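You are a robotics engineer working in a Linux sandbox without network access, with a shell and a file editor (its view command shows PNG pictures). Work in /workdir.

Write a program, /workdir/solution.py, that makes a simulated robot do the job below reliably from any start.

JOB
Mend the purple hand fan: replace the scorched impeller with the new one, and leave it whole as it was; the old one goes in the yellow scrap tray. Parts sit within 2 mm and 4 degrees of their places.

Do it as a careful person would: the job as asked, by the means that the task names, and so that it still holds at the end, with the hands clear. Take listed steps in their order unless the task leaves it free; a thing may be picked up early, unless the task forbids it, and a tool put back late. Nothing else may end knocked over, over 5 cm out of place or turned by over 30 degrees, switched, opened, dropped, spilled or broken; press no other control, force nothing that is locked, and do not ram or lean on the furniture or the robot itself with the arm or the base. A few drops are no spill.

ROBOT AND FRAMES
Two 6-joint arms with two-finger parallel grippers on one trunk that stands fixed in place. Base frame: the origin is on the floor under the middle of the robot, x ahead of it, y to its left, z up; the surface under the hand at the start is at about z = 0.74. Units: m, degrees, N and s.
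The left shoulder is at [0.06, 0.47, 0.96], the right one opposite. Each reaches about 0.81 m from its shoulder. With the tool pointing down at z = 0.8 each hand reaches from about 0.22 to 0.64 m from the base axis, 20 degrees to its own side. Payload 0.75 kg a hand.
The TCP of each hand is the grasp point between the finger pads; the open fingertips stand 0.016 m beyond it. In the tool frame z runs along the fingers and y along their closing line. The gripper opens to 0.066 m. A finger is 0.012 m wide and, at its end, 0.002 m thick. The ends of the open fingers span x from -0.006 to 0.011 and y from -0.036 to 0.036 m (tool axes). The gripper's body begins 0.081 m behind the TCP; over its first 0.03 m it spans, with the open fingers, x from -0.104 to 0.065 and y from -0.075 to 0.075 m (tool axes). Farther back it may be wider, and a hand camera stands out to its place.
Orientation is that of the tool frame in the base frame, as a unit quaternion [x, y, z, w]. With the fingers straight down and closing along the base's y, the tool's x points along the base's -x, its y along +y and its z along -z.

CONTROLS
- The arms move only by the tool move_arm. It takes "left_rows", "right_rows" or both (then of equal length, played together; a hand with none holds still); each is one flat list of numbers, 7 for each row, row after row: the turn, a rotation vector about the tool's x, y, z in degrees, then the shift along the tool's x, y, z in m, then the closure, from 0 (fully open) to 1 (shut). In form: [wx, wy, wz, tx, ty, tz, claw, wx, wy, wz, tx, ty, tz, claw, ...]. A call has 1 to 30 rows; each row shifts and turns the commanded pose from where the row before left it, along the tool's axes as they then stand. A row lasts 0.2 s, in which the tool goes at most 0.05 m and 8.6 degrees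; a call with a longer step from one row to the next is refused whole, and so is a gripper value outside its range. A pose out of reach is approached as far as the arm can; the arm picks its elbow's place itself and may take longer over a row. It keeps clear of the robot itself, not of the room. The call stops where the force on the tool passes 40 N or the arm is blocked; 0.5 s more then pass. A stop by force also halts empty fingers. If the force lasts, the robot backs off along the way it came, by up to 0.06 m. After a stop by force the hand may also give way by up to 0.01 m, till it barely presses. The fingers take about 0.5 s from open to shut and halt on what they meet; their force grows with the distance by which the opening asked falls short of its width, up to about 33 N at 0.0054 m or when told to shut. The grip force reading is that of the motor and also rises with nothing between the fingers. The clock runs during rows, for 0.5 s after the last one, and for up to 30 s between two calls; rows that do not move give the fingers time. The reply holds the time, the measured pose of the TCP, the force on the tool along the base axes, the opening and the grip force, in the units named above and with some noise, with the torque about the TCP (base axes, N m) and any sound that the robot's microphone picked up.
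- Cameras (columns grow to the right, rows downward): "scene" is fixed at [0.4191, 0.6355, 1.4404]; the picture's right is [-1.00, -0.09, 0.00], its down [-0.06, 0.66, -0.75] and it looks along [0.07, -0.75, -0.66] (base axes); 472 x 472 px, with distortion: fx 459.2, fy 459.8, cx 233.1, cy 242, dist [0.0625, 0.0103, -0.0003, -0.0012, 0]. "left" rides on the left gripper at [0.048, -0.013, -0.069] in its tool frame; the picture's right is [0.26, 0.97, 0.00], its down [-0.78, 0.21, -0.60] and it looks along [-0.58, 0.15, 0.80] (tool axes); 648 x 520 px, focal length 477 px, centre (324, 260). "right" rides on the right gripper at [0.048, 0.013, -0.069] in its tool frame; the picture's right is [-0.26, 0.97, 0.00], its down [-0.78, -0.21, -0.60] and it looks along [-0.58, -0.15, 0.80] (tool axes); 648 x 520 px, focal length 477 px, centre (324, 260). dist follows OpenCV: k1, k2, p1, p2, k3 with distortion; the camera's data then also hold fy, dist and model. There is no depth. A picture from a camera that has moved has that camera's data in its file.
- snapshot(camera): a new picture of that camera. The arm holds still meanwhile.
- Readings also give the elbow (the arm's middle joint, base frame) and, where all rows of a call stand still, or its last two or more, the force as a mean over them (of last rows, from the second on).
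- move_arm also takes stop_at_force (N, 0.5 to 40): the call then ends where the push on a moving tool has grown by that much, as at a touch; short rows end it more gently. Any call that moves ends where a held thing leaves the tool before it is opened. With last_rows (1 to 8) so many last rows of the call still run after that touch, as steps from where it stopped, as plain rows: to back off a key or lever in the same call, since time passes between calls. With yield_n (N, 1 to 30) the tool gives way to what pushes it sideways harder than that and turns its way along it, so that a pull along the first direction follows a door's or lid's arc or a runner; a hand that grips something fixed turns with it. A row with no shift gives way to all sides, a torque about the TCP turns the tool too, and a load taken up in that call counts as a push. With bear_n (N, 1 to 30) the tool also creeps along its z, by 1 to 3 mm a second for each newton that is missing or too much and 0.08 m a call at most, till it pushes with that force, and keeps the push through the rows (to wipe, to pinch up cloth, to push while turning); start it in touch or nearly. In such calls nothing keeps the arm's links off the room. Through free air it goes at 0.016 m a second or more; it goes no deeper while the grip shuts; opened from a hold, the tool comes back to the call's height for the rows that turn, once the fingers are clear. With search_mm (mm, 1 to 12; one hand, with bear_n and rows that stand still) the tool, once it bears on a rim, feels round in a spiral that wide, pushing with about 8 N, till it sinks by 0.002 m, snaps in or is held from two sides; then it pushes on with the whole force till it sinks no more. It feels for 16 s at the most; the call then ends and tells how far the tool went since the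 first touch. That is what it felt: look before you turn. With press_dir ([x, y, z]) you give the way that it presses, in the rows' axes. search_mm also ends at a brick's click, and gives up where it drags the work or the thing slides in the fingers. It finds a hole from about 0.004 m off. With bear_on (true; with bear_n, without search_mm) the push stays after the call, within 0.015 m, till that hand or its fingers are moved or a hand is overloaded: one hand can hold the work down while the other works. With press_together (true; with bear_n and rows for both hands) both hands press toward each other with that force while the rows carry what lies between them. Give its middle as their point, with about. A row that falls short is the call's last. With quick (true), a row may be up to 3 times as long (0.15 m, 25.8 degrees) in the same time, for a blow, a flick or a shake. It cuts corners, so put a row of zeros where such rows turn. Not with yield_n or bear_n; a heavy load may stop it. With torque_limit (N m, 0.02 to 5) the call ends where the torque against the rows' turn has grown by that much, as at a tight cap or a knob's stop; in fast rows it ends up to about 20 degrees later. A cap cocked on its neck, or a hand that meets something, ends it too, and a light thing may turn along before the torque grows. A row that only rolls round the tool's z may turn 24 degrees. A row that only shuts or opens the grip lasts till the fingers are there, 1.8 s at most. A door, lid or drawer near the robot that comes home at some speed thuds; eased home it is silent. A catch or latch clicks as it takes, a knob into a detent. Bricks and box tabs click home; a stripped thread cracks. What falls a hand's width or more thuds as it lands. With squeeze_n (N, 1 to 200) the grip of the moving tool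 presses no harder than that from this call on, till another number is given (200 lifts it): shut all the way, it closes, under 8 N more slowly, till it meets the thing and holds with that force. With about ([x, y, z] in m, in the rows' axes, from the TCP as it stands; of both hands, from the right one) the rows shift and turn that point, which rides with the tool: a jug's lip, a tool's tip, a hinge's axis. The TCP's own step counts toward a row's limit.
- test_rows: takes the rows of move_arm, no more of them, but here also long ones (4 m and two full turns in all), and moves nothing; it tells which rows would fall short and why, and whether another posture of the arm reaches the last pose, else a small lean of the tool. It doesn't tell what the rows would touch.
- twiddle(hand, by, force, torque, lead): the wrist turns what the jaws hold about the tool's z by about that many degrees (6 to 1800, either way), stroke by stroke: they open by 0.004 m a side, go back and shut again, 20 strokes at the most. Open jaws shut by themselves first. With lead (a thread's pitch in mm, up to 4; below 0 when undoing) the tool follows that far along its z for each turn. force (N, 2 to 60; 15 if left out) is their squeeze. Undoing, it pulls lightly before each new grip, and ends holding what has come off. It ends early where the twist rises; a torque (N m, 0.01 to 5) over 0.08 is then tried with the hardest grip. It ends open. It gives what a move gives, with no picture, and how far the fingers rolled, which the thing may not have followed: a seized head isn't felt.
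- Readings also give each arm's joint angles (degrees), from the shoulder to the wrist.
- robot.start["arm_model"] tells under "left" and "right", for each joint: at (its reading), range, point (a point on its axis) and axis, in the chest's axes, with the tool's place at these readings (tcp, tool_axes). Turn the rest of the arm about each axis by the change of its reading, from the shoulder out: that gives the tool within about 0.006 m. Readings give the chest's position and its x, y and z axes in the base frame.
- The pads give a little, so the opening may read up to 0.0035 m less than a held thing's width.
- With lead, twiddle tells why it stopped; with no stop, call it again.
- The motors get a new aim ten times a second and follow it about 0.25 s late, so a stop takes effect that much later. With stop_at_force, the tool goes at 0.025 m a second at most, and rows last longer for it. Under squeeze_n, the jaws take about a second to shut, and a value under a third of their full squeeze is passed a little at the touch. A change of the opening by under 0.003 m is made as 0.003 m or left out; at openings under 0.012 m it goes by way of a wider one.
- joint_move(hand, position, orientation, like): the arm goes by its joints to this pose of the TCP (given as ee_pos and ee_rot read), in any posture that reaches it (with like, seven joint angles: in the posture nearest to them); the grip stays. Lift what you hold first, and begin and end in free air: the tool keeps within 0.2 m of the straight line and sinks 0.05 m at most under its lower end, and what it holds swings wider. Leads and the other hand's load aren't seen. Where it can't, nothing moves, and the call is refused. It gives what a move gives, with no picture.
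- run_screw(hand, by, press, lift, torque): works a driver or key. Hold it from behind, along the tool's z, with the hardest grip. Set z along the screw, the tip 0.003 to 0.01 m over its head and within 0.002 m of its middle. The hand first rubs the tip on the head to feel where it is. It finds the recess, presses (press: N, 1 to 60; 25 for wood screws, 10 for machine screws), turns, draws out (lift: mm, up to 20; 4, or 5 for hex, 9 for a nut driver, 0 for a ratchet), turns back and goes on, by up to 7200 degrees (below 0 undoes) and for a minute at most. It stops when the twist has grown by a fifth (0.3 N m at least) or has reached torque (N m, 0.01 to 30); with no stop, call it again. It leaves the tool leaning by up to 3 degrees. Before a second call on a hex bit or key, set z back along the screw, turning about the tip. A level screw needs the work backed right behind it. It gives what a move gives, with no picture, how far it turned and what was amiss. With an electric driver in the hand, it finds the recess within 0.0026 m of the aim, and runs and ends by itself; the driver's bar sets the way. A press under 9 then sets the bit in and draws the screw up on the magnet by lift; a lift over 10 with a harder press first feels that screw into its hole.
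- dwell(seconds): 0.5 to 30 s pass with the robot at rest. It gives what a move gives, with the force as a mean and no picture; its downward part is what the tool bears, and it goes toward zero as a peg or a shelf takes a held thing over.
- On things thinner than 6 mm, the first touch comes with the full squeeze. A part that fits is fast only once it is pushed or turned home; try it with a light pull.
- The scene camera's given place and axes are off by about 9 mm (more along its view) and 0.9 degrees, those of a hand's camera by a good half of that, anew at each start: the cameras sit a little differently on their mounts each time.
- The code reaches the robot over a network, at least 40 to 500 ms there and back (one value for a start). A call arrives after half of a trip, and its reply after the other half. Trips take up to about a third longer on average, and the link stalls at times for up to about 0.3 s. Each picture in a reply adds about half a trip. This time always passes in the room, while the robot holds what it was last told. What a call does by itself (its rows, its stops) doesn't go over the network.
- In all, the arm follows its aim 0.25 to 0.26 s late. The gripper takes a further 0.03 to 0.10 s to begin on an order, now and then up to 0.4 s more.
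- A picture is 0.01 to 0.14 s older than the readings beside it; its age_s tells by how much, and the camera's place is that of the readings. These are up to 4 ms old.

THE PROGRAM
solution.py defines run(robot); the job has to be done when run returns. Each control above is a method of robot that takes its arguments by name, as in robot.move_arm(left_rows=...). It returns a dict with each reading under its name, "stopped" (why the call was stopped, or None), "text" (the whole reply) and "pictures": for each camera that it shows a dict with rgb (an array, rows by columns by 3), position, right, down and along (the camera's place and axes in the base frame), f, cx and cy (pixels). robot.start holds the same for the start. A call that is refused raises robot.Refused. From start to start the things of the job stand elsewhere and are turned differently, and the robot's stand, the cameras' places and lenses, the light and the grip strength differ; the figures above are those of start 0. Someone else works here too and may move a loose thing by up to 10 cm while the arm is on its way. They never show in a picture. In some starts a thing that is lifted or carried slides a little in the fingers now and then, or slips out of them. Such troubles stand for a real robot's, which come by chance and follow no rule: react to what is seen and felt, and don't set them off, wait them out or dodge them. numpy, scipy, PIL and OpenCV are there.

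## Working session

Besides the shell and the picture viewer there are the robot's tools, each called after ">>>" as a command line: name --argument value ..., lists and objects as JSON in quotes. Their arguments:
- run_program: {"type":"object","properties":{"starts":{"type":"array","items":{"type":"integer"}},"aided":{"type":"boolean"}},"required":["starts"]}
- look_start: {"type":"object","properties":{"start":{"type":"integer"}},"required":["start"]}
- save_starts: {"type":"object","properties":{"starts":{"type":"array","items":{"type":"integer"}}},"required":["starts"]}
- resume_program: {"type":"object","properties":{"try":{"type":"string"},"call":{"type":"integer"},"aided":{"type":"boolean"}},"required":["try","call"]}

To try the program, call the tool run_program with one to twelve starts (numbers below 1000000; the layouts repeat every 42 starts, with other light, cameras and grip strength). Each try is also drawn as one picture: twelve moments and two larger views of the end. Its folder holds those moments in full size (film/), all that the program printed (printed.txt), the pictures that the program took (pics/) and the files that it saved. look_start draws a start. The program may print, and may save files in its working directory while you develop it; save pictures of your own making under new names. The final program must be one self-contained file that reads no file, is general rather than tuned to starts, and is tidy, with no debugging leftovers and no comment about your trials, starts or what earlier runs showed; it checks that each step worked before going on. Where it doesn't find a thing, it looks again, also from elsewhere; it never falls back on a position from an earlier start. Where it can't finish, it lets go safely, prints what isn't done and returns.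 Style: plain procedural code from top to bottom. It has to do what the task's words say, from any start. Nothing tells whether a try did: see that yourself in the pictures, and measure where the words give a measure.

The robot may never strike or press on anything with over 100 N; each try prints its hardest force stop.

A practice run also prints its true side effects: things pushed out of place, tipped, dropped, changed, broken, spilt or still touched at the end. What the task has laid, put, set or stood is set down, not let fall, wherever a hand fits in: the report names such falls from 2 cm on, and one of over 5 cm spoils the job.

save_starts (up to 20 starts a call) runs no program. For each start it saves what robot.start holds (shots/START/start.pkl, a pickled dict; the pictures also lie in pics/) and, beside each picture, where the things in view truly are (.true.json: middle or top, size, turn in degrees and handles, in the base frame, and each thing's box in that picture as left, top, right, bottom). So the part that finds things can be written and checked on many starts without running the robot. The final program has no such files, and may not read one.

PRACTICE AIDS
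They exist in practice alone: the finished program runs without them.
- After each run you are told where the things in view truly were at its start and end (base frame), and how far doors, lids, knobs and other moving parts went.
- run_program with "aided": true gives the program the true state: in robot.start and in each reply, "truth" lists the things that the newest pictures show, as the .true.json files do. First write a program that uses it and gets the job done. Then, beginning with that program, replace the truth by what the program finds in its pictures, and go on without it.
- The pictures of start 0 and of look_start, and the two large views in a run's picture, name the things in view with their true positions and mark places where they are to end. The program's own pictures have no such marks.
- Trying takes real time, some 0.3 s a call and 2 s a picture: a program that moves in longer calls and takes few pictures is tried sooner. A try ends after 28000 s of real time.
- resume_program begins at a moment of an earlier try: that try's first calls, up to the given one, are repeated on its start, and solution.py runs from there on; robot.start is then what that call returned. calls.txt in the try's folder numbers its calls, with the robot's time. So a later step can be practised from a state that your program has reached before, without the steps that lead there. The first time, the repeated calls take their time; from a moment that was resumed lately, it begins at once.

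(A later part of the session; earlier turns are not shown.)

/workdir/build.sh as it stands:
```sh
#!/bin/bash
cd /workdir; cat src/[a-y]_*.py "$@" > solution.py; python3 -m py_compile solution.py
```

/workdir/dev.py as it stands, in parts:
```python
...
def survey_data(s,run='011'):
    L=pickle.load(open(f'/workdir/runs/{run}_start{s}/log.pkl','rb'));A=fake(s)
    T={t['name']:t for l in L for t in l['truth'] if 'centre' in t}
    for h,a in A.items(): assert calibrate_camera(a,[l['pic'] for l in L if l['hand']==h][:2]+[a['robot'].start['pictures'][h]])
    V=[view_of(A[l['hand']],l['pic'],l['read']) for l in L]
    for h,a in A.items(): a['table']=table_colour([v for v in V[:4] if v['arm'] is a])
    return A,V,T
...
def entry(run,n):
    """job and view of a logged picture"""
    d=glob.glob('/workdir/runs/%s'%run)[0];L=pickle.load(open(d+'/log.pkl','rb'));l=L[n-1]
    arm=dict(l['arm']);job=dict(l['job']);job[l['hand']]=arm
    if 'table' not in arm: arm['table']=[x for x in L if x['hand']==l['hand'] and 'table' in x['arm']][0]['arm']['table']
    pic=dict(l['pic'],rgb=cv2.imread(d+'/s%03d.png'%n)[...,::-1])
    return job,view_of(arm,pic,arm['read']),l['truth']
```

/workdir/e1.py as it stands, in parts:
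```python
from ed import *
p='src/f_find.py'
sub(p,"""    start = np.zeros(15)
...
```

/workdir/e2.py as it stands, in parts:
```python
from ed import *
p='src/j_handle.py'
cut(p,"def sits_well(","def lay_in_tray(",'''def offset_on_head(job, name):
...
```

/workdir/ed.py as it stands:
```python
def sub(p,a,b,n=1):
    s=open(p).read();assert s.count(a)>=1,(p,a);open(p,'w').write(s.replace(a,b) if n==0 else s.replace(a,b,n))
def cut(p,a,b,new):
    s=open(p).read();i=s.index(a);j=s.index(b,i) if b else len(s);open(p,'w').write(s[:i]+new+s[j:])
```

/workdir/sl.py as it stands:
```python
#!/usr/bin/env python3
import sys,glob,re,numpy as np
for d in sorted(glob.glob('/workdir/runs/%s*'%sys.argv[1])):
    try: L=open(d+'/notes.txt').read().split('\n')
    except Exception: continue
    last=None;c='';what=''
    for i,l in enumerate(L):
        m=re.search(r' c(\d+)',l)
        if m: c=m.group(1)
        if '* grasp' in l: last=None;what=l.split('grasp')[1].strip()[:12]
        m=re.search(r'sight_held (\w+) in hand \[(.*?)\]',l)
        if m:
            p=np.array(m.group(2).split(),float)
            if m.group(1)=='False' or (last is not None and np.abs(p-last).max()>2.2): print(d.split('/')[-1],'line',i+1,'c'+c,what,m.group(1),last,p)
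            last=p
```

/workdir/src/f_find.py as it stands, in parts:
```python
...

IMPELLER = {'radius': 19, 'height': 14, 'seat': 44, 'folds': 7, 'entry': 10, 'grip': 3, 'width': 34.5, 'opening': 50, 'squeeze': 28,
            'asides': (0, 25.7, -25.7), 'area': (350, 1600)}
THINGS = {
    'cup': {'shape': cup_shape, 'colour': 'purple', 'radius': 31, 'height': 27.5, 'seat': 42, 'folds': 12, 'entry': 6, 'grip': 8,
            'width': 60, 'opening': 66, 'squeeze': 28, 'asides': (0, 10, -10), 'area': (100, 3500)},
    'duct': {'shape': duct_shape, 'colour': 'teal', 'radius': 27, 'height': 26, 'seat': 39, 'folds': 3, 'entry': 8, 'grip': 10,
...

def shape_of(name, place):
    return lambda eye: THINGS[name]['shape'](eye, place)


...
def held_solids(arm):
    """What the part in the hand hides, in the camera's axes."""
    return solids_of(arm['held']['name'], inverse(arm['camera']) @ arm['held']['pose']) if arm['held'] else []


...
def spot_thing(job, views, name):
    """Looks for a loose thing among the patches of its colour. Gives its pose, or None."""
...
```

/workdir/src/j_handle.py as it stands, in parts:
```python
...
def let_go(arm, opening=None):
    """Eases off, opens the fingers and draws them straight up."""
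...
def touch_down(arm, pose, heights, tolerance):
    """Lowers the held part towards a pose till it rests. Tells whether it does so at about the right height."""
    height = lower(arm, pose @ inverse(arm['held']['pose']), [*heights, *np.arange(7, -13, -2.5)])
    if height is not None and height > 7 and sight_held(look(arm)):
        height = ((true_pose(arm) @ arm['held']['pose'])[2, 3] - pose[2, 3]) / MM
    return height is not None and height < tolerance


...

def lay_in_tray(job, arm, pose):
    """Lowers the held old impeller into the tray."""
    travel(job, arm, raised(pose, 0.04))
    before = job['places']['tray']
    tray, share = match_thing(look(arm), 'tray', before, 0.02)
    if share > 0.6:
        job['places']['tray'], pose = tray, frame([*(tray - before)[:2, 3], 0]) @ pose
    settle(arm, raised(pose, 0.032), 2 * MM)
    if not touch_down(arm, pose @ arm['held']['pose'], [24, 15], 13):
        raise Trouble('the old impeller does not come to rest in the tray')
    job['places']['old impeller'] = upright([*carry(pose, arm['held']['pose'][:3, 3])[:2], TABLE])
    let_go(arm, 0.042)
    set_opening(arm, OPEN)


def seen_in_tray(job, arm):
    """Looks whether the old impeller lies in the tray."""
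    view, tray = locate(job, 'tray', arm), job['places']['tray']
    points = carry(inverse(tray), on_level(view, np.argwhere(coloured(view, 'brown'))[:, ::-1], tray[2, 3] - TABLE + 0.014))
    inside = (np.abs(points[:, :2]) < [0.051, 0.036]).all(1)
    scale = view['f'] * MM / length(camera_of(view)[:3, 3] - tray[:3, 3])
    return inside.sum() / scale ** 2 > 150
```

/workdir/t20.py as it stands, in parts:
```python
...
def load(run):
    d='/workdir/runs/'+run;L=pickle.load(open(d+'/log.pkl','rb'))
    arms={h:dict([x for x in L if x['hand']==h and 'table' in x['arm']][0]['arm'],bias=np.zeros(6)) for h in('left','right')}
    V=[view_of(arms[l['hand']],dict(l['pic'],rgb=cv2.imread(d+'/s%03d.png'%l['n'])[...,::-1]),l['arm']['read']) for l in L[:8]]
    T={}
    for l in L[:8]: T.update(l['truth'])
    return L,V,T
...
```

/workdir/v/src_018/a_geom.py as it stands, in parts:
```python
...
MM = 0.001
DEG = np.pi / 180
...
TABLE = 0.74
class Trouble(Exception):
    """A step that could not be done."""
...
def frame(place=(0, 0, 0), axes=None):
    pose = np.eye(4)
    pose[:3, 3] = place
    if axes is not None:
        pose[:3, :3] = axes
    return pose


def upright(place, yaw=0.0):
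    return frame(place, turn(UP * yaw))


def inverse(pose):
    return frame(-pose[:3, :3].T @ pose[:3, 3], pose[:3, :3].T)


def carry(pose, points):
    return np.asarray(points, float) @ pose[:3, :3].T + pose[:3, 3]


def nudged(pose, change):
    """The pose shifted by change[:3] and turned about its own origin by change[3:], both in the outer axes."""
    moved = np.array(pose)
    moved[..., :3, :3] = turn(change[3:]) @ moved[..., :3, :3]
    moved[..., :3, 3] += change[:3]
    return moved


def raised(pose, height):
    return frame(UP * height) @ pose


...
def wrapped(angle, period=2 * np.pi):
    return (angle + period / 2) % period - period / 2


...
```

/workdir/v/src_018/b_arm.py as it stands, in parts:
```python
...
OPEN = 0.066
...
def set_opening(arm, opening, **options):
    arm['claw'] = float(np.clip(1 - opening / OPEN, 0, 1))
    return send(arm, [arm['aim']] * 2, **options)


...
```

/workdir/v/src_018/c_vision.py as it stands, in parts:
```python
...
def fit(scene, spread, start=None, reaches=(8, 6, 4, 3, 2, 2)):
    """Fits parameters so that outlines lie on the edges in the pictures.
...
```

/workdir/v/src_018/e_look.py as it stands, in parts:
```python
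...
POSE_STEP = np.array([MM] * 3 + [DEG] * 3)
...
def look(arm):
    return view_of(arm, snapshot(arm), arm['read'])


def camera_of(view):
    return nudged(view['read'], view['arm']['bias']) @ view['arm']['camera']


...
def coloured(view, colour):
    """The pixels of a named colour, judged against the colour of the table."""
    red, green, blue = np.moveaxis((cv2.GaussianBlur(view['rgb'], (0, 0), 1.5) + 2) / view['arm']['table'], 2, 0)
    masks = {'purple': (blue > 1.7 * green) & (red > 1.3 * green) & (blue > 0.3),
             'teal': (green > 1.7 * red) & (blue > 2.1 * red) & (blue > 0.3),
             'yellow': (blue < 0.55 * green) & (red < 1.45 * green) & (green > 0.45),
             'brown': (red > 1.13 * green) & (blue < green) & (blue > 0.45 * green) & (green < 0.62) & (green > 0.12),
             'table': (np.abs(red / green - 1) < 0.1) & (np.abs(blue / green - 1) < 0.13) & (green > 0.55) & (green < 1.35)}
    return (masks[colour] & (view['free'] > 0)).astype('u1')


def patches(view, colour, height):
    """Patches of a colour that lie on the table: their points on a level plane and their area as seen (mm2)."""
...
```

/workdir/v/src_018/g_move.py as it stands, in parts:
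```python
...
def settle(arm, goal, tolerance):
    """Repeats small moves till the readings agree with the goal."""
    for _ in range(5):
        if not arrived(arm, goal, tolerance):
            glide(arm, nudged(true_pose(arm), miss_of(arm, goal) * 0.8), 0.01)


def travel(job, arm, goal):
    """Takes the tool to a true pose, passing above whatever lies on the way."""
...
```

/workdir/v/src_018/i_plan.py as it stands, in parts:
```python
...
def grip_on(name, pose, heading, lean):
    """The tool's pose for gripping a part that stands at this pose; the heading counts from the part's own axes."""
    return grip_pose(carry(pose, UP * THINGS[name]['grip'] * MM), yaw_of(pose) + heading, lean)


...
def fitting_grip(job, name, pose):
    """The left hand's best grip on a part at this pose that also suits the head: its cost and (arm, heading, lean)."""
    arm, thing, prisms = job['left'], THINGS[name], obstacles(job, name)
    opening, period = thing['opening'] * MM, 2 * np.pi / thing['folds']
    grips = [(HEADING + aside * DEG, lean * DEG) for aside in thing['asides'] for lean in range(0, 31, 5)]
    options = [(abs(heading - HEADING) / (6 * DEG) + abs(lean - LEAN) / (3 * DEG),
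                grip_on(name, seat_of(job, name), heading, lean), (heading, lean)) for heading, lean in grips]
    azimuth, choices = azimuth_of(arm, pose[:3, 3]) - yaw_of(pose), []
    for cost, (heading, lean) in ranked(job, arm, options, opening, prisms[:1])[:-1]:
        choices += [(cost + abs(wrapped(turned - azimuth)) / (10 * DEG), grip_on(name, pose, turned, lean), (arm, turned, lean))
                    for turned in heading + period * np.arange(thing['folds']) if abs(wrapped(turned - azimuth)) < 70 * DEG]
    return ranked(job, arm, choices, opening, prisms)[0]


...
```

```bash
cd /workdir && cat > e3.py <<'EOF'
from ed import *
p='src/j_handle.py'
cut(p,"def lay_in_tray(","def seen_in_tray(",'''def sight_tray(job, arm):
    """Looks at the walls of the tray from just above it. Gives how far it lies from where it was noted."""
    view, tray = look(arm), job['places']['tray']
    to_camera, shape, solids = inverse(camera_of(view)), shape_of('tray', 'table'), held_solids(arm)
    result = fit(lambda x: [(view, shape, to_camera @ nudged(tray, x), solids)], POSE_STEP * [8, 8, 2, 0.5, 0.5, 2], None,
                 (50, 35, 20, 12, 8, 4, 3, 2))
    if result['total'][0] > 10 and result['share'][0] < 0.4:
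        raise Trouble('the tray is not where it was')
    shift = frame([*result['x'][:2] * (result['share'][0] > 0.6), 0])
    job['places']['tray'] = shift @ tray
    return shift


def lay_in_tray(job, arm, pose):
    """Lowers the held old impeller into the tray."""
    travel(job, arm, raised(pose, 0.04))
    pose = sight_tray(job, arm) @ pose
    settle(arm, raised(pose, 0.032), 2 * MM)
    if not touch_down(arm, pose @ arm['held']['pose'], [24, 15], 13):
        raise Trouble('the old impeller does not come to rest in the tray')
    job['places']['old impeller'] = upright([*carry(pose, arm['held']['pose'][:3, 3])[:2], TABLE])
    let_go(arm, 0.042)
    set_opening(arm, OPEN)


''')
sub('src/e_look.py',"""             'table': (np.abs""","""             'grey': (red < 0.93 * green) & (red > 0.7 * green) & (blue > 1.08 * green) & (green > 0.5),
             'table': (np.abs""")
sub('src/f_find.py',"'colour': 'purple'","'colour': 'grey'")
sub('src/f_find.py',"'area': (100, 3500)","'area': (500, 5000)")
EOF
python e3.py && cat > t23.py <<'EOF'
from dev import *
import os,time
np.set_printoptions(precision=0)
for run,ns in(('020_start47',range(45,56)),('020_start45',range(44,55))):
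    for n in ns:
        job,v,T=entry(run,n);t=time.time()
        P=[(np.round(p.mean(0)[:2]/MM),int(a)) for p,a in patches(v,'grey',.0137)]
        r=spot_thing(job,[v],'cup');print(run,n,P,None if r is None else r[:3,3]/MM,'%.1fs'%(time.time()-t))
for d in sorted(glob.glob('runs/019_*')):
    L=pickle.load(open(d+'/log.pkl','rb'))
    for l in [l for l in L if 'cup' in l['job']['places'] and l['hand']=='left' and not l['arm']['held']][-2:-1]:
        job,v,T=entry(os.path.basename(d),l['n']);r=spot_thing(job,[v],'cup')
        print(d,l['n'],[int(a) for p,a in patches(v,'grey',.0137)],None if r is None else (r-job['places']['cup'])[:3,3]/MM)
EOF
python t23.py
```

```text
020_start47 45 [(array([277., 203.]), 2053), (array([393., 144.]), 48)] [275. 203. 739.] 0.2s
020_start47 46 [(array([287., 365.]), 32077), (array([279., 208.]), 3685), (array([599., 326.]), 19647)] [278. 208. 740.] 0.2s
020_start47 47 [(array([277., 210.]), 4607), (array([350., 281.]), 2426), (array([721., 177.]), 386)] [276. 206. 739.] 0.3s
020_start47 48 [] None 0.1s
020_start47 49 [] None 0.0s
020_start47 50 [(array([291., 326.]), 20753), (array([276., 211.]), 3864), (array([402., 146.]), 90), (array([615., 278.]), 390)] [276. 208. 739.] 0.2s
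020_start47 51 [(array([380., 133.]), 93), (array([443., 359.]), 28709), (array([402., 153.]), 128), (array([728., 317.]), 16392)] None 0.1s
020_start47 52 [(array([289., 447.]), 42648), (array([265., 211.]), 1947), (array([600., 397.]), 40779), (array([721., 168.]), 422)] [279. 211. 738.] 0.2s
020_start47 53 [(array([399., -74.]), 77)] None 0.1s
020_start47 54 [(array([372., -51.]), 231), (array([397., -78.]), 128), (array([ 516., -404.]), 115)] None 0.1s
020_start47 55 [] None 0.0s
020_start45 44 [(array([514., 113.]), 94)] None 0.1s
020_start45 45 [(array([294., 384.]), 21263), (array([240., 160.]), 69), (array([254., 153.]), 435), (array([406., 198.]), 89), (array([614., 369.]), 17527)] None 0.1s
020_start45 46 [(array([253., 150.]), 1001), (array([406., -19.]), 93)] None 0.2s
020_start45 47 [] None 0.0s
020_start45 48 [(array([244., 120.]), 183), (array([253., 147.]), 1110)] None 0.2s
020_start45 49 [(array([297., 343.]), 9255), (array([257., 152.]), 245), (array([373.,  19.]), 576), (array([404., 194.]), 84), (array([404., -18.]), 215)] None 0.2s
020_start45 50 [(array([447., 381.]), 18433), (array([405., 198.]), 334), (array([752., 360.]), 13996)] None 0.1s
020_start45 51 [(array([301., 445.]), 41718), (array([251., 191.]), 100), (array([250., 161.]), 830), (array([402., 203.]), 109), (array([600., 431.]), 41317), (array([731., 155.]), 385)] None 0.2s
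020_start45 52 [(array([406., -20.]), 88)] None 0.1s
020_start45 53 [(array([407., -21.]), 516)] None 0.2s
020_start45 54 [] None 0.0s
runs/019_start0 47 [1984, 25] [0. 1. 0.]
runs/019_start1 53 [1940] [0. 1. 1.]
runs/019_start14 42 [1892] [-1.  1.  0.]
runs/019_start16 41 [2003] [ 0.  0. -0.]
runs/019_start17 52 [1710, 30] [-0.  0.  0.]
runs/019_start18 40 [1917] [-0.  0. -1.]
runs/019_start2 40 [1862] [-0.  2.  1.]
runs/019_start20 48 [2020] [-1.  1. -0.]
runs/019_start22 39 [1812, 1150] [-0.  1.  0.]
runs/019_start23 56 [1706] [ 0. -0. -0.]
runs/019_start27 48 [1836] [0. 0. 1.]
```

```bash
cd /workdir && sed -i "s/'area': (500, 5000)/'area': (500, 6500)/" src/f_find.py && ./build.sh x_dev.py
```

```text
(no output)
```

>>> run_program --starts '[42,43,46,47,48,51,52,54,55,56,57,58]' --aided true

```text
start 42: the program ran to its end; ended at 401 s after 290 calls; force stops 0; side effects: none; picture: runs/021_start42/film.png
truly, at the start (base frame, m): air duct middle [0.455, 0.095, 0.792], turned -90.0 degrees; new impeller middle [0.58, 0.071, 0.747], turned -72.0 degrees; rear cup middle [0.455, 0.095, 0.796], turned -90.0 degrees; scorched impeller middle [0.455, 0.095, 0.791], turned -90.0 degrees; yellow scrap tray top [0.57, -0.055, 0.744], turned -90.0 degrees; rejected hand fan middle [0.455, 0.038, 0.768], turned -90.0 degrees; yellow scrap tray middle [0.57, -0.055, 0.752], turned -90.0 degrees
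truly, at the end (base frame, m): air duct middle [0.455, 0.094, 0.792], turned -92.0 degrees; new impeller middle [0.455, 0.094, 0.791], turned -90.0 degrees; rear cup middle [0.455, 0.094, 0.796], turned -91.0 degrees; scorched impeller middle [0.575, -0.053, 0.751], turned -133.0 degrees; yellow scrap tray top [0.573, -0.055, 0.744], turned -90.0 degrees; guide pillar middle [0.56, -0.378, 0.766], turned -90.0 degrees; guide pillar middle [0.56, -0.423, 0.766], turned -90.0 degrees; guide pillar middle [0.56, -0.468, 0.766], turned -90.0 degrees; pillar block middle [0.56, -0.445, 0.748], turned -90.0 degrees; guide pillar middle [0.56, -0.513, 0.766], turned -90.0 degrees; rejected hand fan middle [0.455, 0.037, 0.768], turned -90.0 degrees; core insert middle [0.645, -0.43, 0.756], turned -90.0 degrees
The fan is mended and the scorched impeller lies in the tray.

start 43: the program ran to its end; ended at 418 s after 306 calls; force stops 0; side effects: none; picture: runs/021_start43/film.png
truly, at the start (base frame, m): air duct middle [0.455, 0.095, 0.792], turned -90.0 degrees; new impeller middle [0.495, -0.203, 0.747], turned 137.0 degrees; rear cup middle [0.455, 0.095, 0.796], turned -90.0 degrees; scorched impeller middle [0.455, 0.095, 0.791], turned -90.0 degrees; yellow scrap tray top [0.57, -0.055, 0.744], turned -90.0 degrees; rejected hand fan middle [0.455, 0.038, 0.768], turned -90.0 degrees; yellow scrap tray middle [0.57, -0.055, 0.752], turned -90.0 degrees; guide pillar middle [0.56, -0.378, 0.766], turned -90.0 degrees; guide pillar middle [0.56, -0.423, 0.766], turned -90.0 degrees
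truly, at the end (base frame, m): air duct middle [0.455, 0.094, 0.792], turned -89.0 degrees; new impeller middle [0.455, 0.094, 0.791], turned 168.0 degrees; rear cup middle [0.455, 0.094, 0.796], turned -91.0 degrees; scorched impeller middle [0.571, -0.054, 0.751], turned -135.0 degrees; yellow scrap tray top [0.571, -0.054, 0.744], turned -90.0 degrees; guide pillar middle [0.56, -0.378, 0.766], turned -90.0 degrees; guide pillar middle [0.56, -0.423, 0.766], turned -90.0 degrees; guide pillar middle [0.56, -0.468, 0.766], turned -90.0 degrees; pillar block middle [0.56, -0.445, 0.748], turned -90.0 degrees; guide pillar middle [0.56, -0.513, 0.766], turned -90.0 degrees; rejected hand fan middle [0.455, 0.037, 0.768], turned -90.0 degrees; core insert middle [0.645, -0.43, 0.756], turned -90.0 degrees
The fan is mended and the scorched impeller lies in the tray.

start 46: the program ran to its end; ended at 449 s after 323 calls; force stops 0; side effects: none; picture: runs/021_start46/film.png
truly, at the start (base frame, m): air duct middle [0.505, 0.095, 0.792], turned -90.0 degrees; new impeller middle [0.498, -0.121, 0.747], turned 156.0 degrees; rear cup middle [0.505, 0.095, 0.796], turned -90.0 degrees; scorched impeller middle [0.505, 0.095, 0.791], turned -90.0 degrees; yellow scrap tray top [0.62, -0.055, 0.744], turned -90.0 degrees; rejected hand fan middle [0.505, 0.038, 0.768], turned -90.0 degrees; yellow scrap tray middle [0.62, -0.055, 0.752], turned -90.0 degrees
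truly, at the end (base frame, m): air duct middle [0.506, 0.094, 0.792], turned -90.0 degrees; new impeller middle [0.506, 0.095, 0.791], turned 167.0 degrees; rear cup middle [0.506, 0.095, 0.796], turned -91.0 degrees; scorched impeller middle [0.619, -0.051, 0.751], turned -138.0 degrees; yellow scrap tray top [0.616, -0.051, 0.744], turned -90.0 degrees; guide pillar middle [0.61, -0.378, 0.766], turned -90.0 degrees; guide pillar middle [0.61, -0.423, 0.766], turned -90.0 degrees; guide pillar middle [0.61, -0.468, 0.766], turned -90.0 degrees; pillar block middle [0.61, -0.445, 0.748], turned -90.0 degrees; guide pillar middle [0.61, -0.513, 0.766], turned -90.0 degrees
The fan is mended and the scorched impeller lies in the tray.

start 47: the program ran to its end; ended at 449 s after 244 calls; force stops 0; side effects: none; picture: runs/021_start47/film.png
truly, at the start (base frame, m): air duct middle [0.405, 0.095, 0.792], turned -90.0 degrees; new impeller middle [0.299, 0.001, 0.747], turned 123.0 degrees; rear cup middle [0.405, 0.095, 0.796], turned -90.0 degrees; scorched impeller middle [0.405, 0.095, 0.791], turned -90.0 degrees; yellow scrap tray top [0.52, -0.055, 0.744], turned -90.0 degrees; rejected hand fan middle [0.405, 0.038, 0.768], turned -90.0 degrees; yellow scrap tray middle [0.52, -0.055, 0.752], turned -90.0 degrees; guide pillar middle [0.51, -0.378, 0.766], turned -90.0 degrees; guide pillar middle [0.51, -0.423, 0.766], turned -90.0 degrees
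truly, at the end (base frame, m): air duct middle [0.405, 0.095, 0.792], turned -90.0 degrees; new impeller middle [0.405, 0.095, 0.791], turned 115.0 degrees; rear cup middle [0.405, 0.095, 0.796], turned -90.0 degrees; scorched impeller middle [0.539, -0.062, 0.751], turned -93.0 degrees; yellow scrap tray top [0.523, -0.053, 0.744], turned -89.0 degrees; guide pillar middle [0.51, -0.378, 0.766], turned -90.0 degrees; guide pillar middle [0.51, -0.423, 0.766], turned -90.0 degrees; guide pillar middle [0.51, -0.468, 0.766], turned -90.0 degrees; pillar block middle [0.51, -0.445, 0.748], turned -90.0 degrees; guide pillar middle [0.51, -0.513, 0.766], turned -90.0 degrees; core insert middle [0.595, -0.43, 0.756], turned -90.0 degrees; rejected hand fan middle [0.405, 0.038, 0.768], turned -90.0 degrees; core insert middle [0.595, -0.505, 0.756], turned -90.0 degrees
The fan is mended and the scorched impeller lies in the tray.

start 48: the program ran to its end; ended at 325 s after 241 calls; force stops 0; side effects: none; picture: runs/021_start48/film.png
truly, at the start (base frame, m): air duct middle [0.455, 0.145, 0.792], turned -90.0 degrees; new impeller middle [0.357, 0.092, 0.747], turned -139.0 degrees; rear cup middle [0.455, 0.145, 0.796], turned -90.0 degrees; scorched impeller middle [0.455, 0.145, 0.791], turned -90.0 degrees; yellow scrap tray top [0.57, -0.005, 0.744], turned -90.0 degrees; rejected hand fan middle [0.455, 0.088, 0.768], turned -90.0 degrees; yellow scrap tray middle [0.57, -0.005, 0.752], turned -90.0 degrees
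truly, at the end (base frame, m): air duct middle [0.455, 0.145, 0.792], turned -90.0 degrees; new impeller middle [0.455, 0.145, 0.791], turned -142.0 degrees; rear cup middle [0.455, 0.145, 0.796], turned -90.0 degrees; scorched impeller middle [0.581, -0.008, 0.751], turned -87.0 degrees; yellow scrap tray top [0.567, -0.002, 0.744], turned -90.0 degrees; guide pillar middle [0.56, -0.373, 0.766], turned -90.0 degrees; guide pillar middle [0.56, -0.328, 0.766], turned -90.0 degrees; guide pillar middle [0.56, -0.418, 0.766], turned -90.0 degrees; pillar block middle [0.56, -0.395, 0.748], turned -90.0 degrees; guide pillar middle [0.56, -0.463, 0.766], turned -90.0 degrees; rejected hand fan middle [0.455, 0.088, 0.768], turned -90.0 degrees; core insert middle [0.645, -0.38, 0.756], turned -90.0 degrees
The fan is mended and the scorched impeller lies in the tray.

start 51: the program ran to its end; ended at 429 s after 291 calls; force stops 0; side effects: none; picture: runs/021_start51/film.png
truly, at the start (base frame, m): air duct middle [0.455, 0.045, 0.792], turned -90.0 degrees; new impeller middle [0.358, -0.166, 0.747], turned -164.0 degrees; rear cup middle [0.455, 0.045, 0.796], turned -90.0 degrees; scorched impeller middle [0.455, 0.045, 0.791], turned -90.0 degrees; yellow scrap tray top [0.344, 0.02, 0.744], turned -9.0 degrees; yellow scrap tray middle [0.344, 0.02, 0.752], turned -9.0 degrees; rejected hand fan middle [0.455, -0.012, 0.768], turned -90.0 degrees
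truly, at the end (base frame, m): air duct middle [0.455, 0.045, 0.792], turned -91.0 degrees; new impeller middle [0.456, 0.045, 0.791], turned -141.0 degrees; rear cup middle [0.456, 0.045, 0.796], turned -90.0 degrees; scorched impeller middle [0.345, 0.015, 0.751], turned -133.0 degrees; yellow scrap tray top [0.344, 0.02, 0.744], turned -9.0 degrees; guide pillar middle [0.56, -0.427, 0.766], turned -90.0 degrees; guide pillar middle [0.56, -0.472, 0.766], turned -90.0 degrees; guide pillar middle [0.56, -0.517, 0.766], turned -90.0 degrees; pillar block middle [0.56, -0.495, 0.748], turned -90.0 degrees; guide pillar middle [0.56, -0.562, 0.766], turned -90.0 degrees; yellow scrap tray middle [0.344, 0.02, 0.752], turned -9.0 degrees
The fan is mended and the scorched impeller lies in the tray.

start 52: the program ran to its end; ended at 454 s after 317 calls; force stops 0; side effects: none; picture: runs/021_start52/film.png
truly, at the start (base frame, m): air duct middle [0.455, 0.045, 0.792], turned -90.0 degrees; new impeller middle [0.35, -0.3, 0.747], turned 94.0 degrees; rear cup middle [0.455, 0.045, 0.796], turned -90.0 degrees; scorched impeller middle [0.455, 0.045, 0.791], turned -90.0 degrees; yellow scrap tray top [0.57, -0.105, 0.744], turned -90.0 degrees; rejected hand fan middle [0.455, -0.012, 0.768], turned -90.0 degrees; yellow scrap tray middle [0.57, -0.105, 0.752], turned -90.0 degrees
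truly, at the end (base frame, m): air duct middle [0.455, 0.045, 0.792], turned -91.0 degrees; new impeller middle [0.455, 0.045, 0.791], turned 116.0 degrees; rear cup middle [0.455, 0.045, 0.796], turned -91.0 degrees; scorched impeller middle [0.58, -0.104, 0.751], turned -154.0 degrees; yellow scrap tray top [0.572, -0.102, 0.744], turned -90.0 degrees; guide pillar middle [0.56, -0.427, 0.766], turned -90.0 degrees; guide pillar middle [0.56, -0.472, 0.766], turned -90.0 degrees; guide pillar middle [0.56, -0.517, 0.766], turned -90.0 degrees; pillar block middle [0.56, -0.495, 0.748], turned -90.0 degrees
The fan is mended and the scorched impeller lies in the tray.

start 54: the program ran to its end; ended at 412 s after 242 calls; force stops 0; side effects: none; picture: runs/021_start54/film.png
truly, at the start (base frame, m): air duct middle [0.405, 0.095, 0.792], turned -90.0 degrees; new impeller middle [0.284, 0.1, 0.747], turned 73.0 degrees; rear cup middle [0.405, 0.095, 0.796], turned -90.0 degrees; scorched impeller middle [0.405, 0.095, 0.791], turned -90.0 degrees; yellow scrap tray top [0.301, -0.096, 0.744], turned -93.0 degrees; yellow scrap tray middle [0.301, -0.096, 0.752], turned -93.0 degrees; rejected hand fan middle [0.405, 0.038, 0.768], turned -90.0 degrees; guide pillar middle [0.51, -0.377, 0.766], turned -90.0 degrees; guide pillar middle [0.51, -0.422, 0.766], turned -90.0 degrees
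truly, at the end (base frame, m): air duct middle [0.405, 0.096, 0.792], turned -91.0 degrees; new impeller middle [0.405, 0.096, 0.791], turned 64.0 degrees; rear cup middle [0.405, 0.096, 0.796], turned -90.0 degrees; scorched impeller middle [0.302, -0.098, 0.751], turned -82.0 degrees; yellow scrap tray top [0.3, -0.1, 0.744], turned -93.0 degrees; guide pillar middle [0.51, -0.377, 0.766], turned -90.0 degrees; guide pillar middle [0.51, -0.422, 0.766], turned -90.0 degrees; guide pillar middle [0.51, -0.467, 0.766], turned -90.0 degrees; pillar block middle [0.51, -0.445, 0.748], turned -90.0 degrees; guide pillar middle [0.51, -0.512, 0.766], turned -90.0 degrees; yellow scrap tray middle [0.3, -0.1, 0.752], turned -93.0 degrees; core insert middle [0.595, -0.43, 0.756], turned -90.0 degrees; rejected hand fan middle [0.405, 0.039, 0.768], turned -90.0 degrees; core insert middle [0.595, -0.505, 0.756], turned -90.0 degrees
The fan is mended and the scorched impeller lies in the tray.

start 55: the program ran to its end; ended at 384 s after 244 calls; force stops 0; side effects: none; picture: runs/021_start55/film.png
truly, at the start (base frame, m): air duct middle [0.355, 0.095, 0.792], turned -90.0 degrees; new impeller middle [0.243, 0.004, 0.747], turned 104.0 degrees; rear cup middle [0.355, 0.095, 0.796], turned -90.0 degrees; scorched impeller middle [0.355, 0.095, 0.791], turned -90.0 degrees; yellow scrap tray top [0.47, -0.055, 0.744], turned -90.0 degrees; rejected hand fan middle [0.355, 0.038, 0.768], turned -90.0 degrees; yellow scrap tray middle [0.47, -0.055, 0.752], turned -90.0 degrees; guide pillar middle [0.46, -0.378, 0.766], turned -90.0 degrees; hand fan leaflet middle [0.716, -0.029, 0.873], turned -104.0 degrees; guide pillar middle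 [0.46, -0.423, 0.766], turned -90.0 degrees
truly, at the end (base frame, m): air duct middle [0.356, 0.095, 0.792], turned -91.0 degrees; new impeller middle [0.355, 0.095, 0.791], turned -140.0 degrees; rear cup middle [0.355, 0.095, 0.796], turned -91.0 degrees; scorched impeller middle [0.481, -0.058, 0.751], turned -82.0 degrees; yellow scrap tray top [0.468, -0.053, 0.744], turned -90.0 degrees; guide pillar middle [0.46, -0.378, 0.766], turned -90.0 degrees; guide pillar middle [0.46, -0.423, 0.766], turned -90.0 degrees; guide pillar middle [0.46, -0.468, 0.766], turned -90.0 degrees; pillar block middle [0.46, -0.445, 0.748], turned -90.0 degrees; guide pillar middle [0.46, -0.513, 0.766], turned -90.0 degrees; core insert middle [0.545, -0.43, 0.756], turned -90.0 degrees; core insert middle [0.545, -0.505, 0.756], turned -90.0 degrees; rejected hand fan middle [0.355, 0.038, 0.768], turned -90.0 degrees; yellow scrap tray middle [0.468, -0.053, 0.752], turned -90.0 degrees
The fan is mended and the scorched impeller lies in the tray.

start 56: the program ran to its end; ended at 361 s after 248 calls; force stops 0; side effects: none; picture: runs/021_start56/film.png
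truly, at the start (base frame, m): air duct middle [0.455, 0.145, 0.792], turned -90.0 degrees; new impeller middle [0.36, 0.113, 0.747], turned 10.0 degrees; rear cup middle [0.455, 0.145, 0.796], turned -90.0 degrees; scorched impeller middle [0.455, 0.145, 0.791], turned -90.0 degrees; yellow scrap tray top [0.57, -0.005, 0.744], turned -90.0 degrees; rejected hand fan middle [0.455, 0.088, 0.768], turned -90.0 degrees; yellow scrap tray middle [0.57, -0.005, 0.752], turned -90.0 degrees; guide pillar middle [0.56, -0.327, 0.766], turned -90.0 degrees
truly, at the end (base frame, m): air duct middle [0.455, 0.145, 0.792], turned -91.0 degrees; new impeller middle [0.455, 0.145, 0.791], turned 13.0 degrees; rear cup middle [0.455, 0.145, 0.796], turned -90.0 degrees; scorched impeller middle [0.572, 0.008, 0.751], turned -88.0 degrees; yellow scrap tray top [0.567, -0.001, 0.744], turned -90.0 degrees; guide pillar middle [0.56, -0.372, 0.766], turned -90.0 degrees; guide pillar middle [0.56, -0.327, 0.766], turned -90.0 degrees; guide pillar middle [0.56, -0.417, 0.766], turned -90.0 degrees; pillar block middle [0.56, -0.395, 0.748], turned -90.0 degrees; guide pillar middle [0.56, -0.462, 0.766], turned -90.0 degrees; rejected hand fan middle [0.455, 0.088, 0.768], turned -90.0 degrees; core insert middle [0.645, -0.38, 0.756], turned -90.0 degrees; core insert middle [0.645, -0.455, 0.756], turned -90.0 degrees
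The fan is mended and the scorched impeller lies in the tray.

start 57: the program ran to its end; ended at 371 s after 233 calls; force stops 0; side effects: none; picture: runs/021_start57/film.png
truly, at the start (base frame, m): air duct middle [0.355, 0.195, 0.792], turned -90.0 degrees; new impeller middle [0.469, 0.189, 0.747], turned 91.0 degrees; rear cup middle [0.355, 0.195, 0.796], turned -90.0 degrees; yellow scrap tray top [0.47, 0.045, 0.744], turned -90.0 degrees; rejected hand fan middle [0.355, 0.138, 0.768], turned -90.0 degrees; yellow scrap tray middle [0.47, 0.045, 0.752], turned -90.0 degrees; guide pillar middle [0.46, -0.277, 0.766], turned -90.0 degrees; guide pillar middle [0.46, -0.322, 0.766], turned -90.0 degrees
truly, at the end (base frame, m): air duct middle [0.354, 0.195, 0.792], turned -89.0 degrees; new impeller middle [0.354, 0.195, 0.791], turned 116.0 degrees; rear cup middle [0.354, 0.195, 0.796], turned -60.0 degrees; scorched impeller middle [0.47, 0.044, 0.751], turned -61.0 degrees; yellow scrap tray top [0.471, 0.044, 0.744], turned -90.0 degrees; guide pillar middle [0.46, -0.367, 0.766], turned -90.0 degrees; guide pillar middle [0.46, -0.322, 0.766], turned -90.0 degrees; guide pillar middle [0.46, -0.412, 0.766], turned -90.0 degrees; guide pillar middle [0.46, -0.277, 0.766], turned -90.0 degrees; pillar block middle [0.46, -0.345, 0.748], turned -90.0 degrees; rejected hand fan middle [0.354, 0.138, 0.768], turned -90.0 degrees; core insert middle [0.545, -0.33, 0.756], turned -90.0 degrees; core insert middle [0.545, -0.405, 0.756], turned -90.0 degrees
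The fan is mended and the scorched impeller lies in the tray.

start 58: the program ran to its end; ended at 333 s after 254 calls; force stops 0; side effects: none; picture: runs/021_start58/film.png
truly, at the start (base frame, m): air duct middle [0.355, 0.145, 0.792], turned -90.0 degrees; new impeller middle [0.499, 0.164, 0.747], turned 153.0 degrees; rear cup middle [0.355, 0.145, 0.796], turned -90.0 degrees; scorched impeller middle [0.355, 0.145, 0.791], turned -90.0 degrees; yellow scrap tray top [0.47, -0.005, 0.744], turned -90.0 degrees; rejected hand fan middle [0.355, 0.088, 0.768], turned -90.0 degrees; yellow scrap tray middle [0.47, -0.005, 0.752], turned -90.0 degrees; guide pillar middle [0.46, -0.328, 0.766], turned -90.0 degrees; hand fan leaflet middle [0.699, 0.074, 0.873], turned -92.0 degrees; guide pillar middle [0.46, -0.373, 0.766], turned -90.0 degrees; pillar block middle [0.46, -0.395, 0.748], turned -90.0 degrees; guide pillar middle [0.46, -0.418, 0.766], turned -90.0 degrees; core insert middle [0.545, -0.38, 0.756], turned -90.0 degrees
truly, at the end (base frame, m): air duct middle [0.355, 0.145, 0.792], turned -89.0 degrees; new impeller middle [0.355, 0.145, 0.791], turned 167.0 degrees; rear cup middle [0.355, 0.145, 0.796], turned -90.0 degrees; scorched impeller middle [0.477, -0.006, 0.751], turned -64.0 degrees; yellow scrap tray top [0.47, -0.005, 0.744], turned -90.0 degrees; guide pillar middle [0.46, -0.373, 0.766], turned -90.0 degrees; guide pillar middle [0.46, -0.328, 0.766], turned -90.0 degrees; guide pillar middle [0.46, -0.418, 0.766], turned -90.0 degrees; pillar block middle [0.46, -0.395, 0.748], turned -90.0 degrees; guide pillar middle [0.46, -0.463, 0.766], turned -90.0 degrees; rejected hand fan middle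 [0.355, 0.088, 0.768], turned -90.0 degrees; core insert middle [0.545, -0.38, 0.756], turned -90.0 degrees; core insert middle [0.545, -0.455, 0.756], turned -90.0 degrees
The fan is mended and the scorched impeller lies in the tray.
```

```bash
cd /workdir && ./sm.py 021 | cut -c1-200; ./sl.py 021; python - <<'EOF'
from ed import *
sub('src/i_plan.py',"""        choices += [(cost + abs(wrapped(turned - azimuth)) / (10 * DEG), grip_on(name, pose, turned, lean), (arm, turned, lean))
                    for turned in heading + period * np.arange(thing['folds']) if abs(wrapped(turned - azimuth)) < 70 * DEG]
""","""        for fold in range(thing['folds']):
            turned = heading + fold * period
            aside, other_way = abs(wrapped(turned - azimuth)), fold > 0 and not thing['spins']
            if aside < 70 * DEG:
                choices.append((cost + aside / (10 * DEG) + 25 * other_way, grip_on(name, pose, turned, lean),
                                (arm, turned, lean)))
""")
cut('src/f_find.py',"IMPELLER = {","def shape_of(","""IMPELLER = {'radius': 19, 'height': 14, 'folds': 7, 'spins': True, 'area': (350, 1600), 'seat': 44, 'entry': 10,
            'grip': 3, 'width': 34.5, 'opening': 50, 'squeeze': 28, 'asides': (0, 25.7, -25.7)}
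THINGS = {
    'cup': {'shape': cup_shape, 'colour': 'grey',
            'radius': 31, 'height': 27.5, 'folds': 12, 'spins': False, 'area': (500, 6500), 'seat': 42, 'entry': 6,
            'grip': 8, 'width': 60, 'opening': 66, 'squeeze': 28, 'asides': (0, 10, -10)},
    'duct': {'shape': duct_shape, 'colour': 'teal',
             'radius': 27, 'height': 26, 'folds': 3, 'spins': False, 'area': (800, 3500), 'seat': 39, 'entry': 8,
             'grip': 10, 'width': 47, 'opening': 62, 'squeeze': 20, 'asides': (0, 15, -15, 30, -30)},
    'old impeller': dict(IMPELLER, shape=old_impeller_shape, colour='brown'),
    'new impeller': dict(IMPELLER, shape=new_impeller_shape, colour='teal'),
    'tray': {'shape': tray_shape, 'colour': 'yellow', 'radius': (55, 40), 'height': 25, 'folds': 2, 'area': (3000, 16000)},
}


""")
EOF
grep -n "set_down left\|cup" runs/021_start57/notes.txt | grep -v '^[0-9]*: *>' | cut -c1-150 | head -30
```

```text
021_start42 <pop> <pop> pick:oir tray:r pick:nil ins:ni <snap> pick:dl ins:d pick:cl ins:c <snap>
021_start43 <pop> <pop> pick:oir tray:r pick:nir pick:nil ins:ni <snap> pick:dl ins:d pick:cl ins:c <snap>
021_start46 <pop> <pop> pick:oir tray:r pick:nir pick:nil ins:ni <snap> pick:dl ins:d pick:cl ins:c <snap>
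021_start47 <pop> <pop> tray:l pick:nil ins:ni <snap> pick:dl ins:d pick:cl ins:c <snap>
021_start48 <pop> <pop> tray:l pick:nil ins:ni <snap> pick:dl ins:d pick:cl ins:c <snap>
021_start51 <pop> <pop> tray:l pick:nir pick:nil ins:ni <snap> pick:dl ins:d pick:cl ins:c <snap>
021_start52 <pop> <pop> pick:oir tray:r pick:nir pick:nil ins:ni <snap> pick:dl ins:d search:c pick:cl ins:c <snap>
021_start54 <pop> <pop> tray:l pick:nil ins:ni <snap> pick:dl ins:d pick:cl ins:c <snap>
021_start55 <pop> <pop> tray:l pick:nil ins:ni <snap> pick:dl ins:d pick:cl ins:c <snap>
021_start56 <pop> <pop> tray:l pick:nil ins:ni <snap> pick:dl ins:d pick:cl ins:c <snap>
021_start57 <pop> <pop> tray:l pick:nil ins:ni <snap> pick:dl ins:d pick:cl ins:c <snap>
021_start58 <pop> <pop> tray:l pick:nil ins:ni <snap> pick:dl ins:d pick:cl ins:c <snap>
021_start42 line 78 c51 cup left -0. True [ 5.9  0.2 24.3] [ 6.8  0.1 27.1]
021_start46 line 82 c54 cup left -0. True [ 6.1  0.1 24.2] [ 7.3  0.1 28. ]
021_start51 line 340 c225 duct left -0 True [ 4.5  0.1 24.3] [ 5.2  0.1 26.6]
4:  # s1 c3 cup(355 195 42 y0 t0) duct(355 195 39 y0 t0) new(469 189 0 y181 t0) fan(355 138 6 y0 t0) tray(470 45 0 y0 t0)
34:* take_off  cup
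35:  * pull_off  cup
51:    * grasp  cup left -0.785 0.262
69:    # s11 c46 cup(356 194 76 y0 t0)
75:    # s12 c49 cup(448 270 32 y19 t1)
90:    # s13 c60 cup(452 269 0 y19 t0)
91:    = match_thing s13 cup [452.4 265.9   0.1] y18.2 t0.6 0.97
257:      # s32 c167 cup(479 177 0 y20 t0)
302:* put_on  cup
303:  * fetch  cup
304:    * locate  cup
308:      = match_thing s39 cup [454.7 238.   -0.4] y18.2 t0.3 0.00
309:      = match_thing s39 cup [478.5 171.4  -1.6] y20.1 t0.3 0.99
314:      = match_thing s40 cup [477.2 170.3  -1.7] y19.8 t0.1 0.97
315:    * pick_up  cup left 4.97 0.262
316:      * grasp  cup left 4.97 0.262
320:        = match_thing s41 cup [478.9 172.9  -0.4] y20.2 t0.5 0.95
323:        = match_thing s42 cup [479.3 172.9  -0.6] y20.2 t0.7 0.94
331:      # s43 c211 cup(482 177 20 y21 t0)
333:  * insert  cup
336:    # s44 c214 cup(357 196 81 y29 t0)
340:    # s45 c216 cup(355 197 72 y30 t0)
362:  # s46 c232 cup(354 195 42 y30 t0) duct(354 195 39 y1 t0) new(354 195 44 y206 t0) fan(354 138 6 y0 t0)
365:* withdraw  cup
```

```bash
cd /workdir && ./build.sh && awk 'length>120{print FILENAME": "FNR": "length}' src/*.py | tr '\n' ';'; echo; python -m pyflakes solution.py 2>&1 | head; python - <<'EOF'
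import ast,re
s=open('solution.py').read();t=ast.parse(s)
names=[n.name for n in t.body if isinstance(n,ast.FunctionDef)]+[x.id for n in t.body if isinstance(n,ast.Assign) for g in n.targets for x in ast.walk(g) if isinstance(x,ast.Name)]
print([n for n in names if len(re.findall(r'\b%s\b'%n,s))<2])
print([n.name for n in t.body if isinstance(n,ast.FunctionDef) and not ast.get_docstring(n)])
EOF
awk 'length>120' solution.py
```

```text
src/c_vision.py: 110: 122;src/d_shapes.py: 16: 121;src/d_shapes.py: 74: 124;src/d_shapes.py: 93: 123;src/d_shapes.py: 104: 122;src/e_look.py: 38: 126;src/e_look.py: 92: 124;src/f_find.py: 16: 123;src/f_find.py: 53: 123;src/f_find.py: 66: 129;src/f_find.py: 69: 125;src/f_find.py: 104: 124;src/f_find.py: 121: 124;src/f_find.py: 124: 121;src/g_move.py: 32: 125;src/g_move.py: 43: 125;src/g_move.py: 48: 121;src/g_move.py: 77: 122;src/g_move.py: 82: 121;src/g_move.py: 150: 122;src/h_survey.py: 50: 122;src/h_survey.py: 53: 125;src/h_survey.py: 127: 122;src/i_plan.py: 63: 123;src/i_plan.py: 71: 123;src/i_plan.py: 82: 122;src/j_handle.py: 152: 126;src/j_handle.py: 214: 122;src/j_handle.py: 238: 124;src/k_steps.py: 6: 123;src/k_steps.py: 56: 123;
python3.13: No module named pyflakes
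['tilt_of']
['turn', 'turn_vector', 'frame', 'upright', 'inverse', 'carry', 'raised', 'difference', 'yaw_of', 'tilt_of', 'wrapped', 'length', 'make_arm', 'take_readings', 'set_opening', 'sample', 'in_sight', 'line', 'finger_shape', 'cup_shape', 'duct_shape', 'new_impeller_shape', 'old_impeller_shape', 'fixture_shape', 'tray_shape', 'mask_fingers', 'snapshot', 'view_of', 'look', 'camera_of', 'pixels_of', 'shape_of', 'seat_of', 'true_pose', 'as_read', 'azimuth_of', 'span', 'nearer_arm', 'slipped', 'check_move', 'miss_of', 'arrived', 'go_home', 'release_fan', 'note_thing', 'pick_up', 'park', 'sits_well', 'holder_of', 'run']
        profile[layer == k] = sum(sample(view['layers'][k], (spots + s * across)[layer == k]) for s in (-1.2, 0, 1.2)) / 3
        for start, end, count in ((a + 0.1 * (b - a), b + 0.04 * (a - b), 16), (c + 0.2 * (d - c), d + 0.2 * (c - d), 6),
    points, tangents = ((BLADES[:, 2:] + BLADES[:, 1:-1]) / 2).reshape(-1, 3), np.diff(BLADES[:, 1:], axis=1).reshape(-1, 3)
    """The outline of a flat block (corners anticlockwise): the foot of the sides facing the eye, the top of the others."""
    return np.vstack([block_outline(corners, eye, lambda a, b: 3.2 if abs(a[0]) + abs(b[0]) < 30 else 5.27, LIGHT, -1, 6),
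    rays = np.c_[(np.reshape(pixels, (-1, 2)) - view['centre']) / view['f'], np.ones(np.size(pixels) // 2)] @ camera[:3, :3].T
             'table': (np.abs(red / green - 1) < 0.1) & (np.abs(blue / green - 1) < 0.13) & (green > 0.55) & (green < 1.35)}
    'tray': {'shape': tray_shape, 'colour': 'yellow', 'radius': (55, 40), 'height': 25, 'folds': 2, 'area': (3000, 16000)},
    """Fits the camera's pose (doubt in mm and degrees), the body's place in the fixture and the offset of the top part."""
    result = fit(lambda x: [(view, *item) for item in outlines(x)], spread, start, (10, 8, 6) * (1 + reach // 40) + (4, 3, 2, 2))
    return dict(result, bias=difference(tool, view['read']), body=upright([x[6], x[7], 0], x[8]) @ job['body'], offset=x[9:])
        terms = np.c_[lug * standout, np.ones(len(lug)), np.cos(angle), np.sin(angle), np.cos(2 * angle), np.sin(2 * angle)]
        trials.append((score, frame(on_level(view, pixels_of(view, middle) + shift, middle[2] - TABLE)[0] - middle) @ pose))
        result = fit(lambda x: [(view, shape, to_camera @ nudged(pose, x), solids)], POSE_STEP * [8, 8, 5, 1.5, 1.5, 10],
    slices = ((16, -2, 8, 2.5), (6, -6, 10, 7), (-4, -9, 12, 11), (-14, -13, 14, 15), (-34, -19, 19, 24), (-55, -25, 24, 33))
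    """Upright prisms (pose, radius or half sizes, top; mm): the robot's stand, the fixture, the fan and the loose things."""
    found += [(fixture, THINGS[name]['radius'], THINGS[name]['seat'] + THINGS[name]['height']) for name in job['fitted']]
        room[near] = np.minimum(room[near], distance_between(points, carry(true_pose(job['right']), hand_points(0))) - 15)
    """Of options (cost, pose of the tool, choice) the possible ones as (cost, choice), by their cost with the strain."""
    """Goes down by these heights above the goal (mm) till something bears the hand. Gives the height of that, or None."""
    """Sights the fan from these offsets from its head till so many views are good. Gives the read and the true places."""
        travel(job, arm, tool_pose(carry(job['fixture'], np.array(offset) * MM), heading + yaw_of(job['fixture']), 10 * DEG))
                options.append((abs(lean - liked) / 3 + abs(aside) / 10 + 20 * (stretch - 1), raised(pose, -0.015), pose))
        options = [(abs(heading - azimuth) / (10 * DEG) + abs(lean - LEAN) / (3 * DEG), grip_on(name, pose, heading, lean),
    """The best grip on the old impeller at this pose for laying it in the tray; known keeps what each lean costs there."""
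    """Poses on the bare table at which this hand can set down a part that it holds so for the taker, with their costs."""
    options = [(abs(wrapped(yaw + heading_in(arm['held']['pose']) - HEADING)) / (6 * DEG), goal_at(yaw), yaw) for yaw in yaws]
    result = fit(lambda x: [(view, shape, to_camera @ nudged(tray, x), solids)], POSE_STEP * [8, 8, 2, 0.5, 0.5, 2], None,
    points = carry(inverse(tray), on_level(view, np.argwhere(coloured(view, 'brown'))[:, ::-1], tray[2, 3] - TABLE + 0.014))
    return next((job[hand] for hand in ('left', 'right') if job[hand]['held'] and job[hand]['held']['name'] == name), None)
                                lambda each: free_spots(job, each[0], name, held_with(name, *each[1:]), job['left'])[0][0])
```

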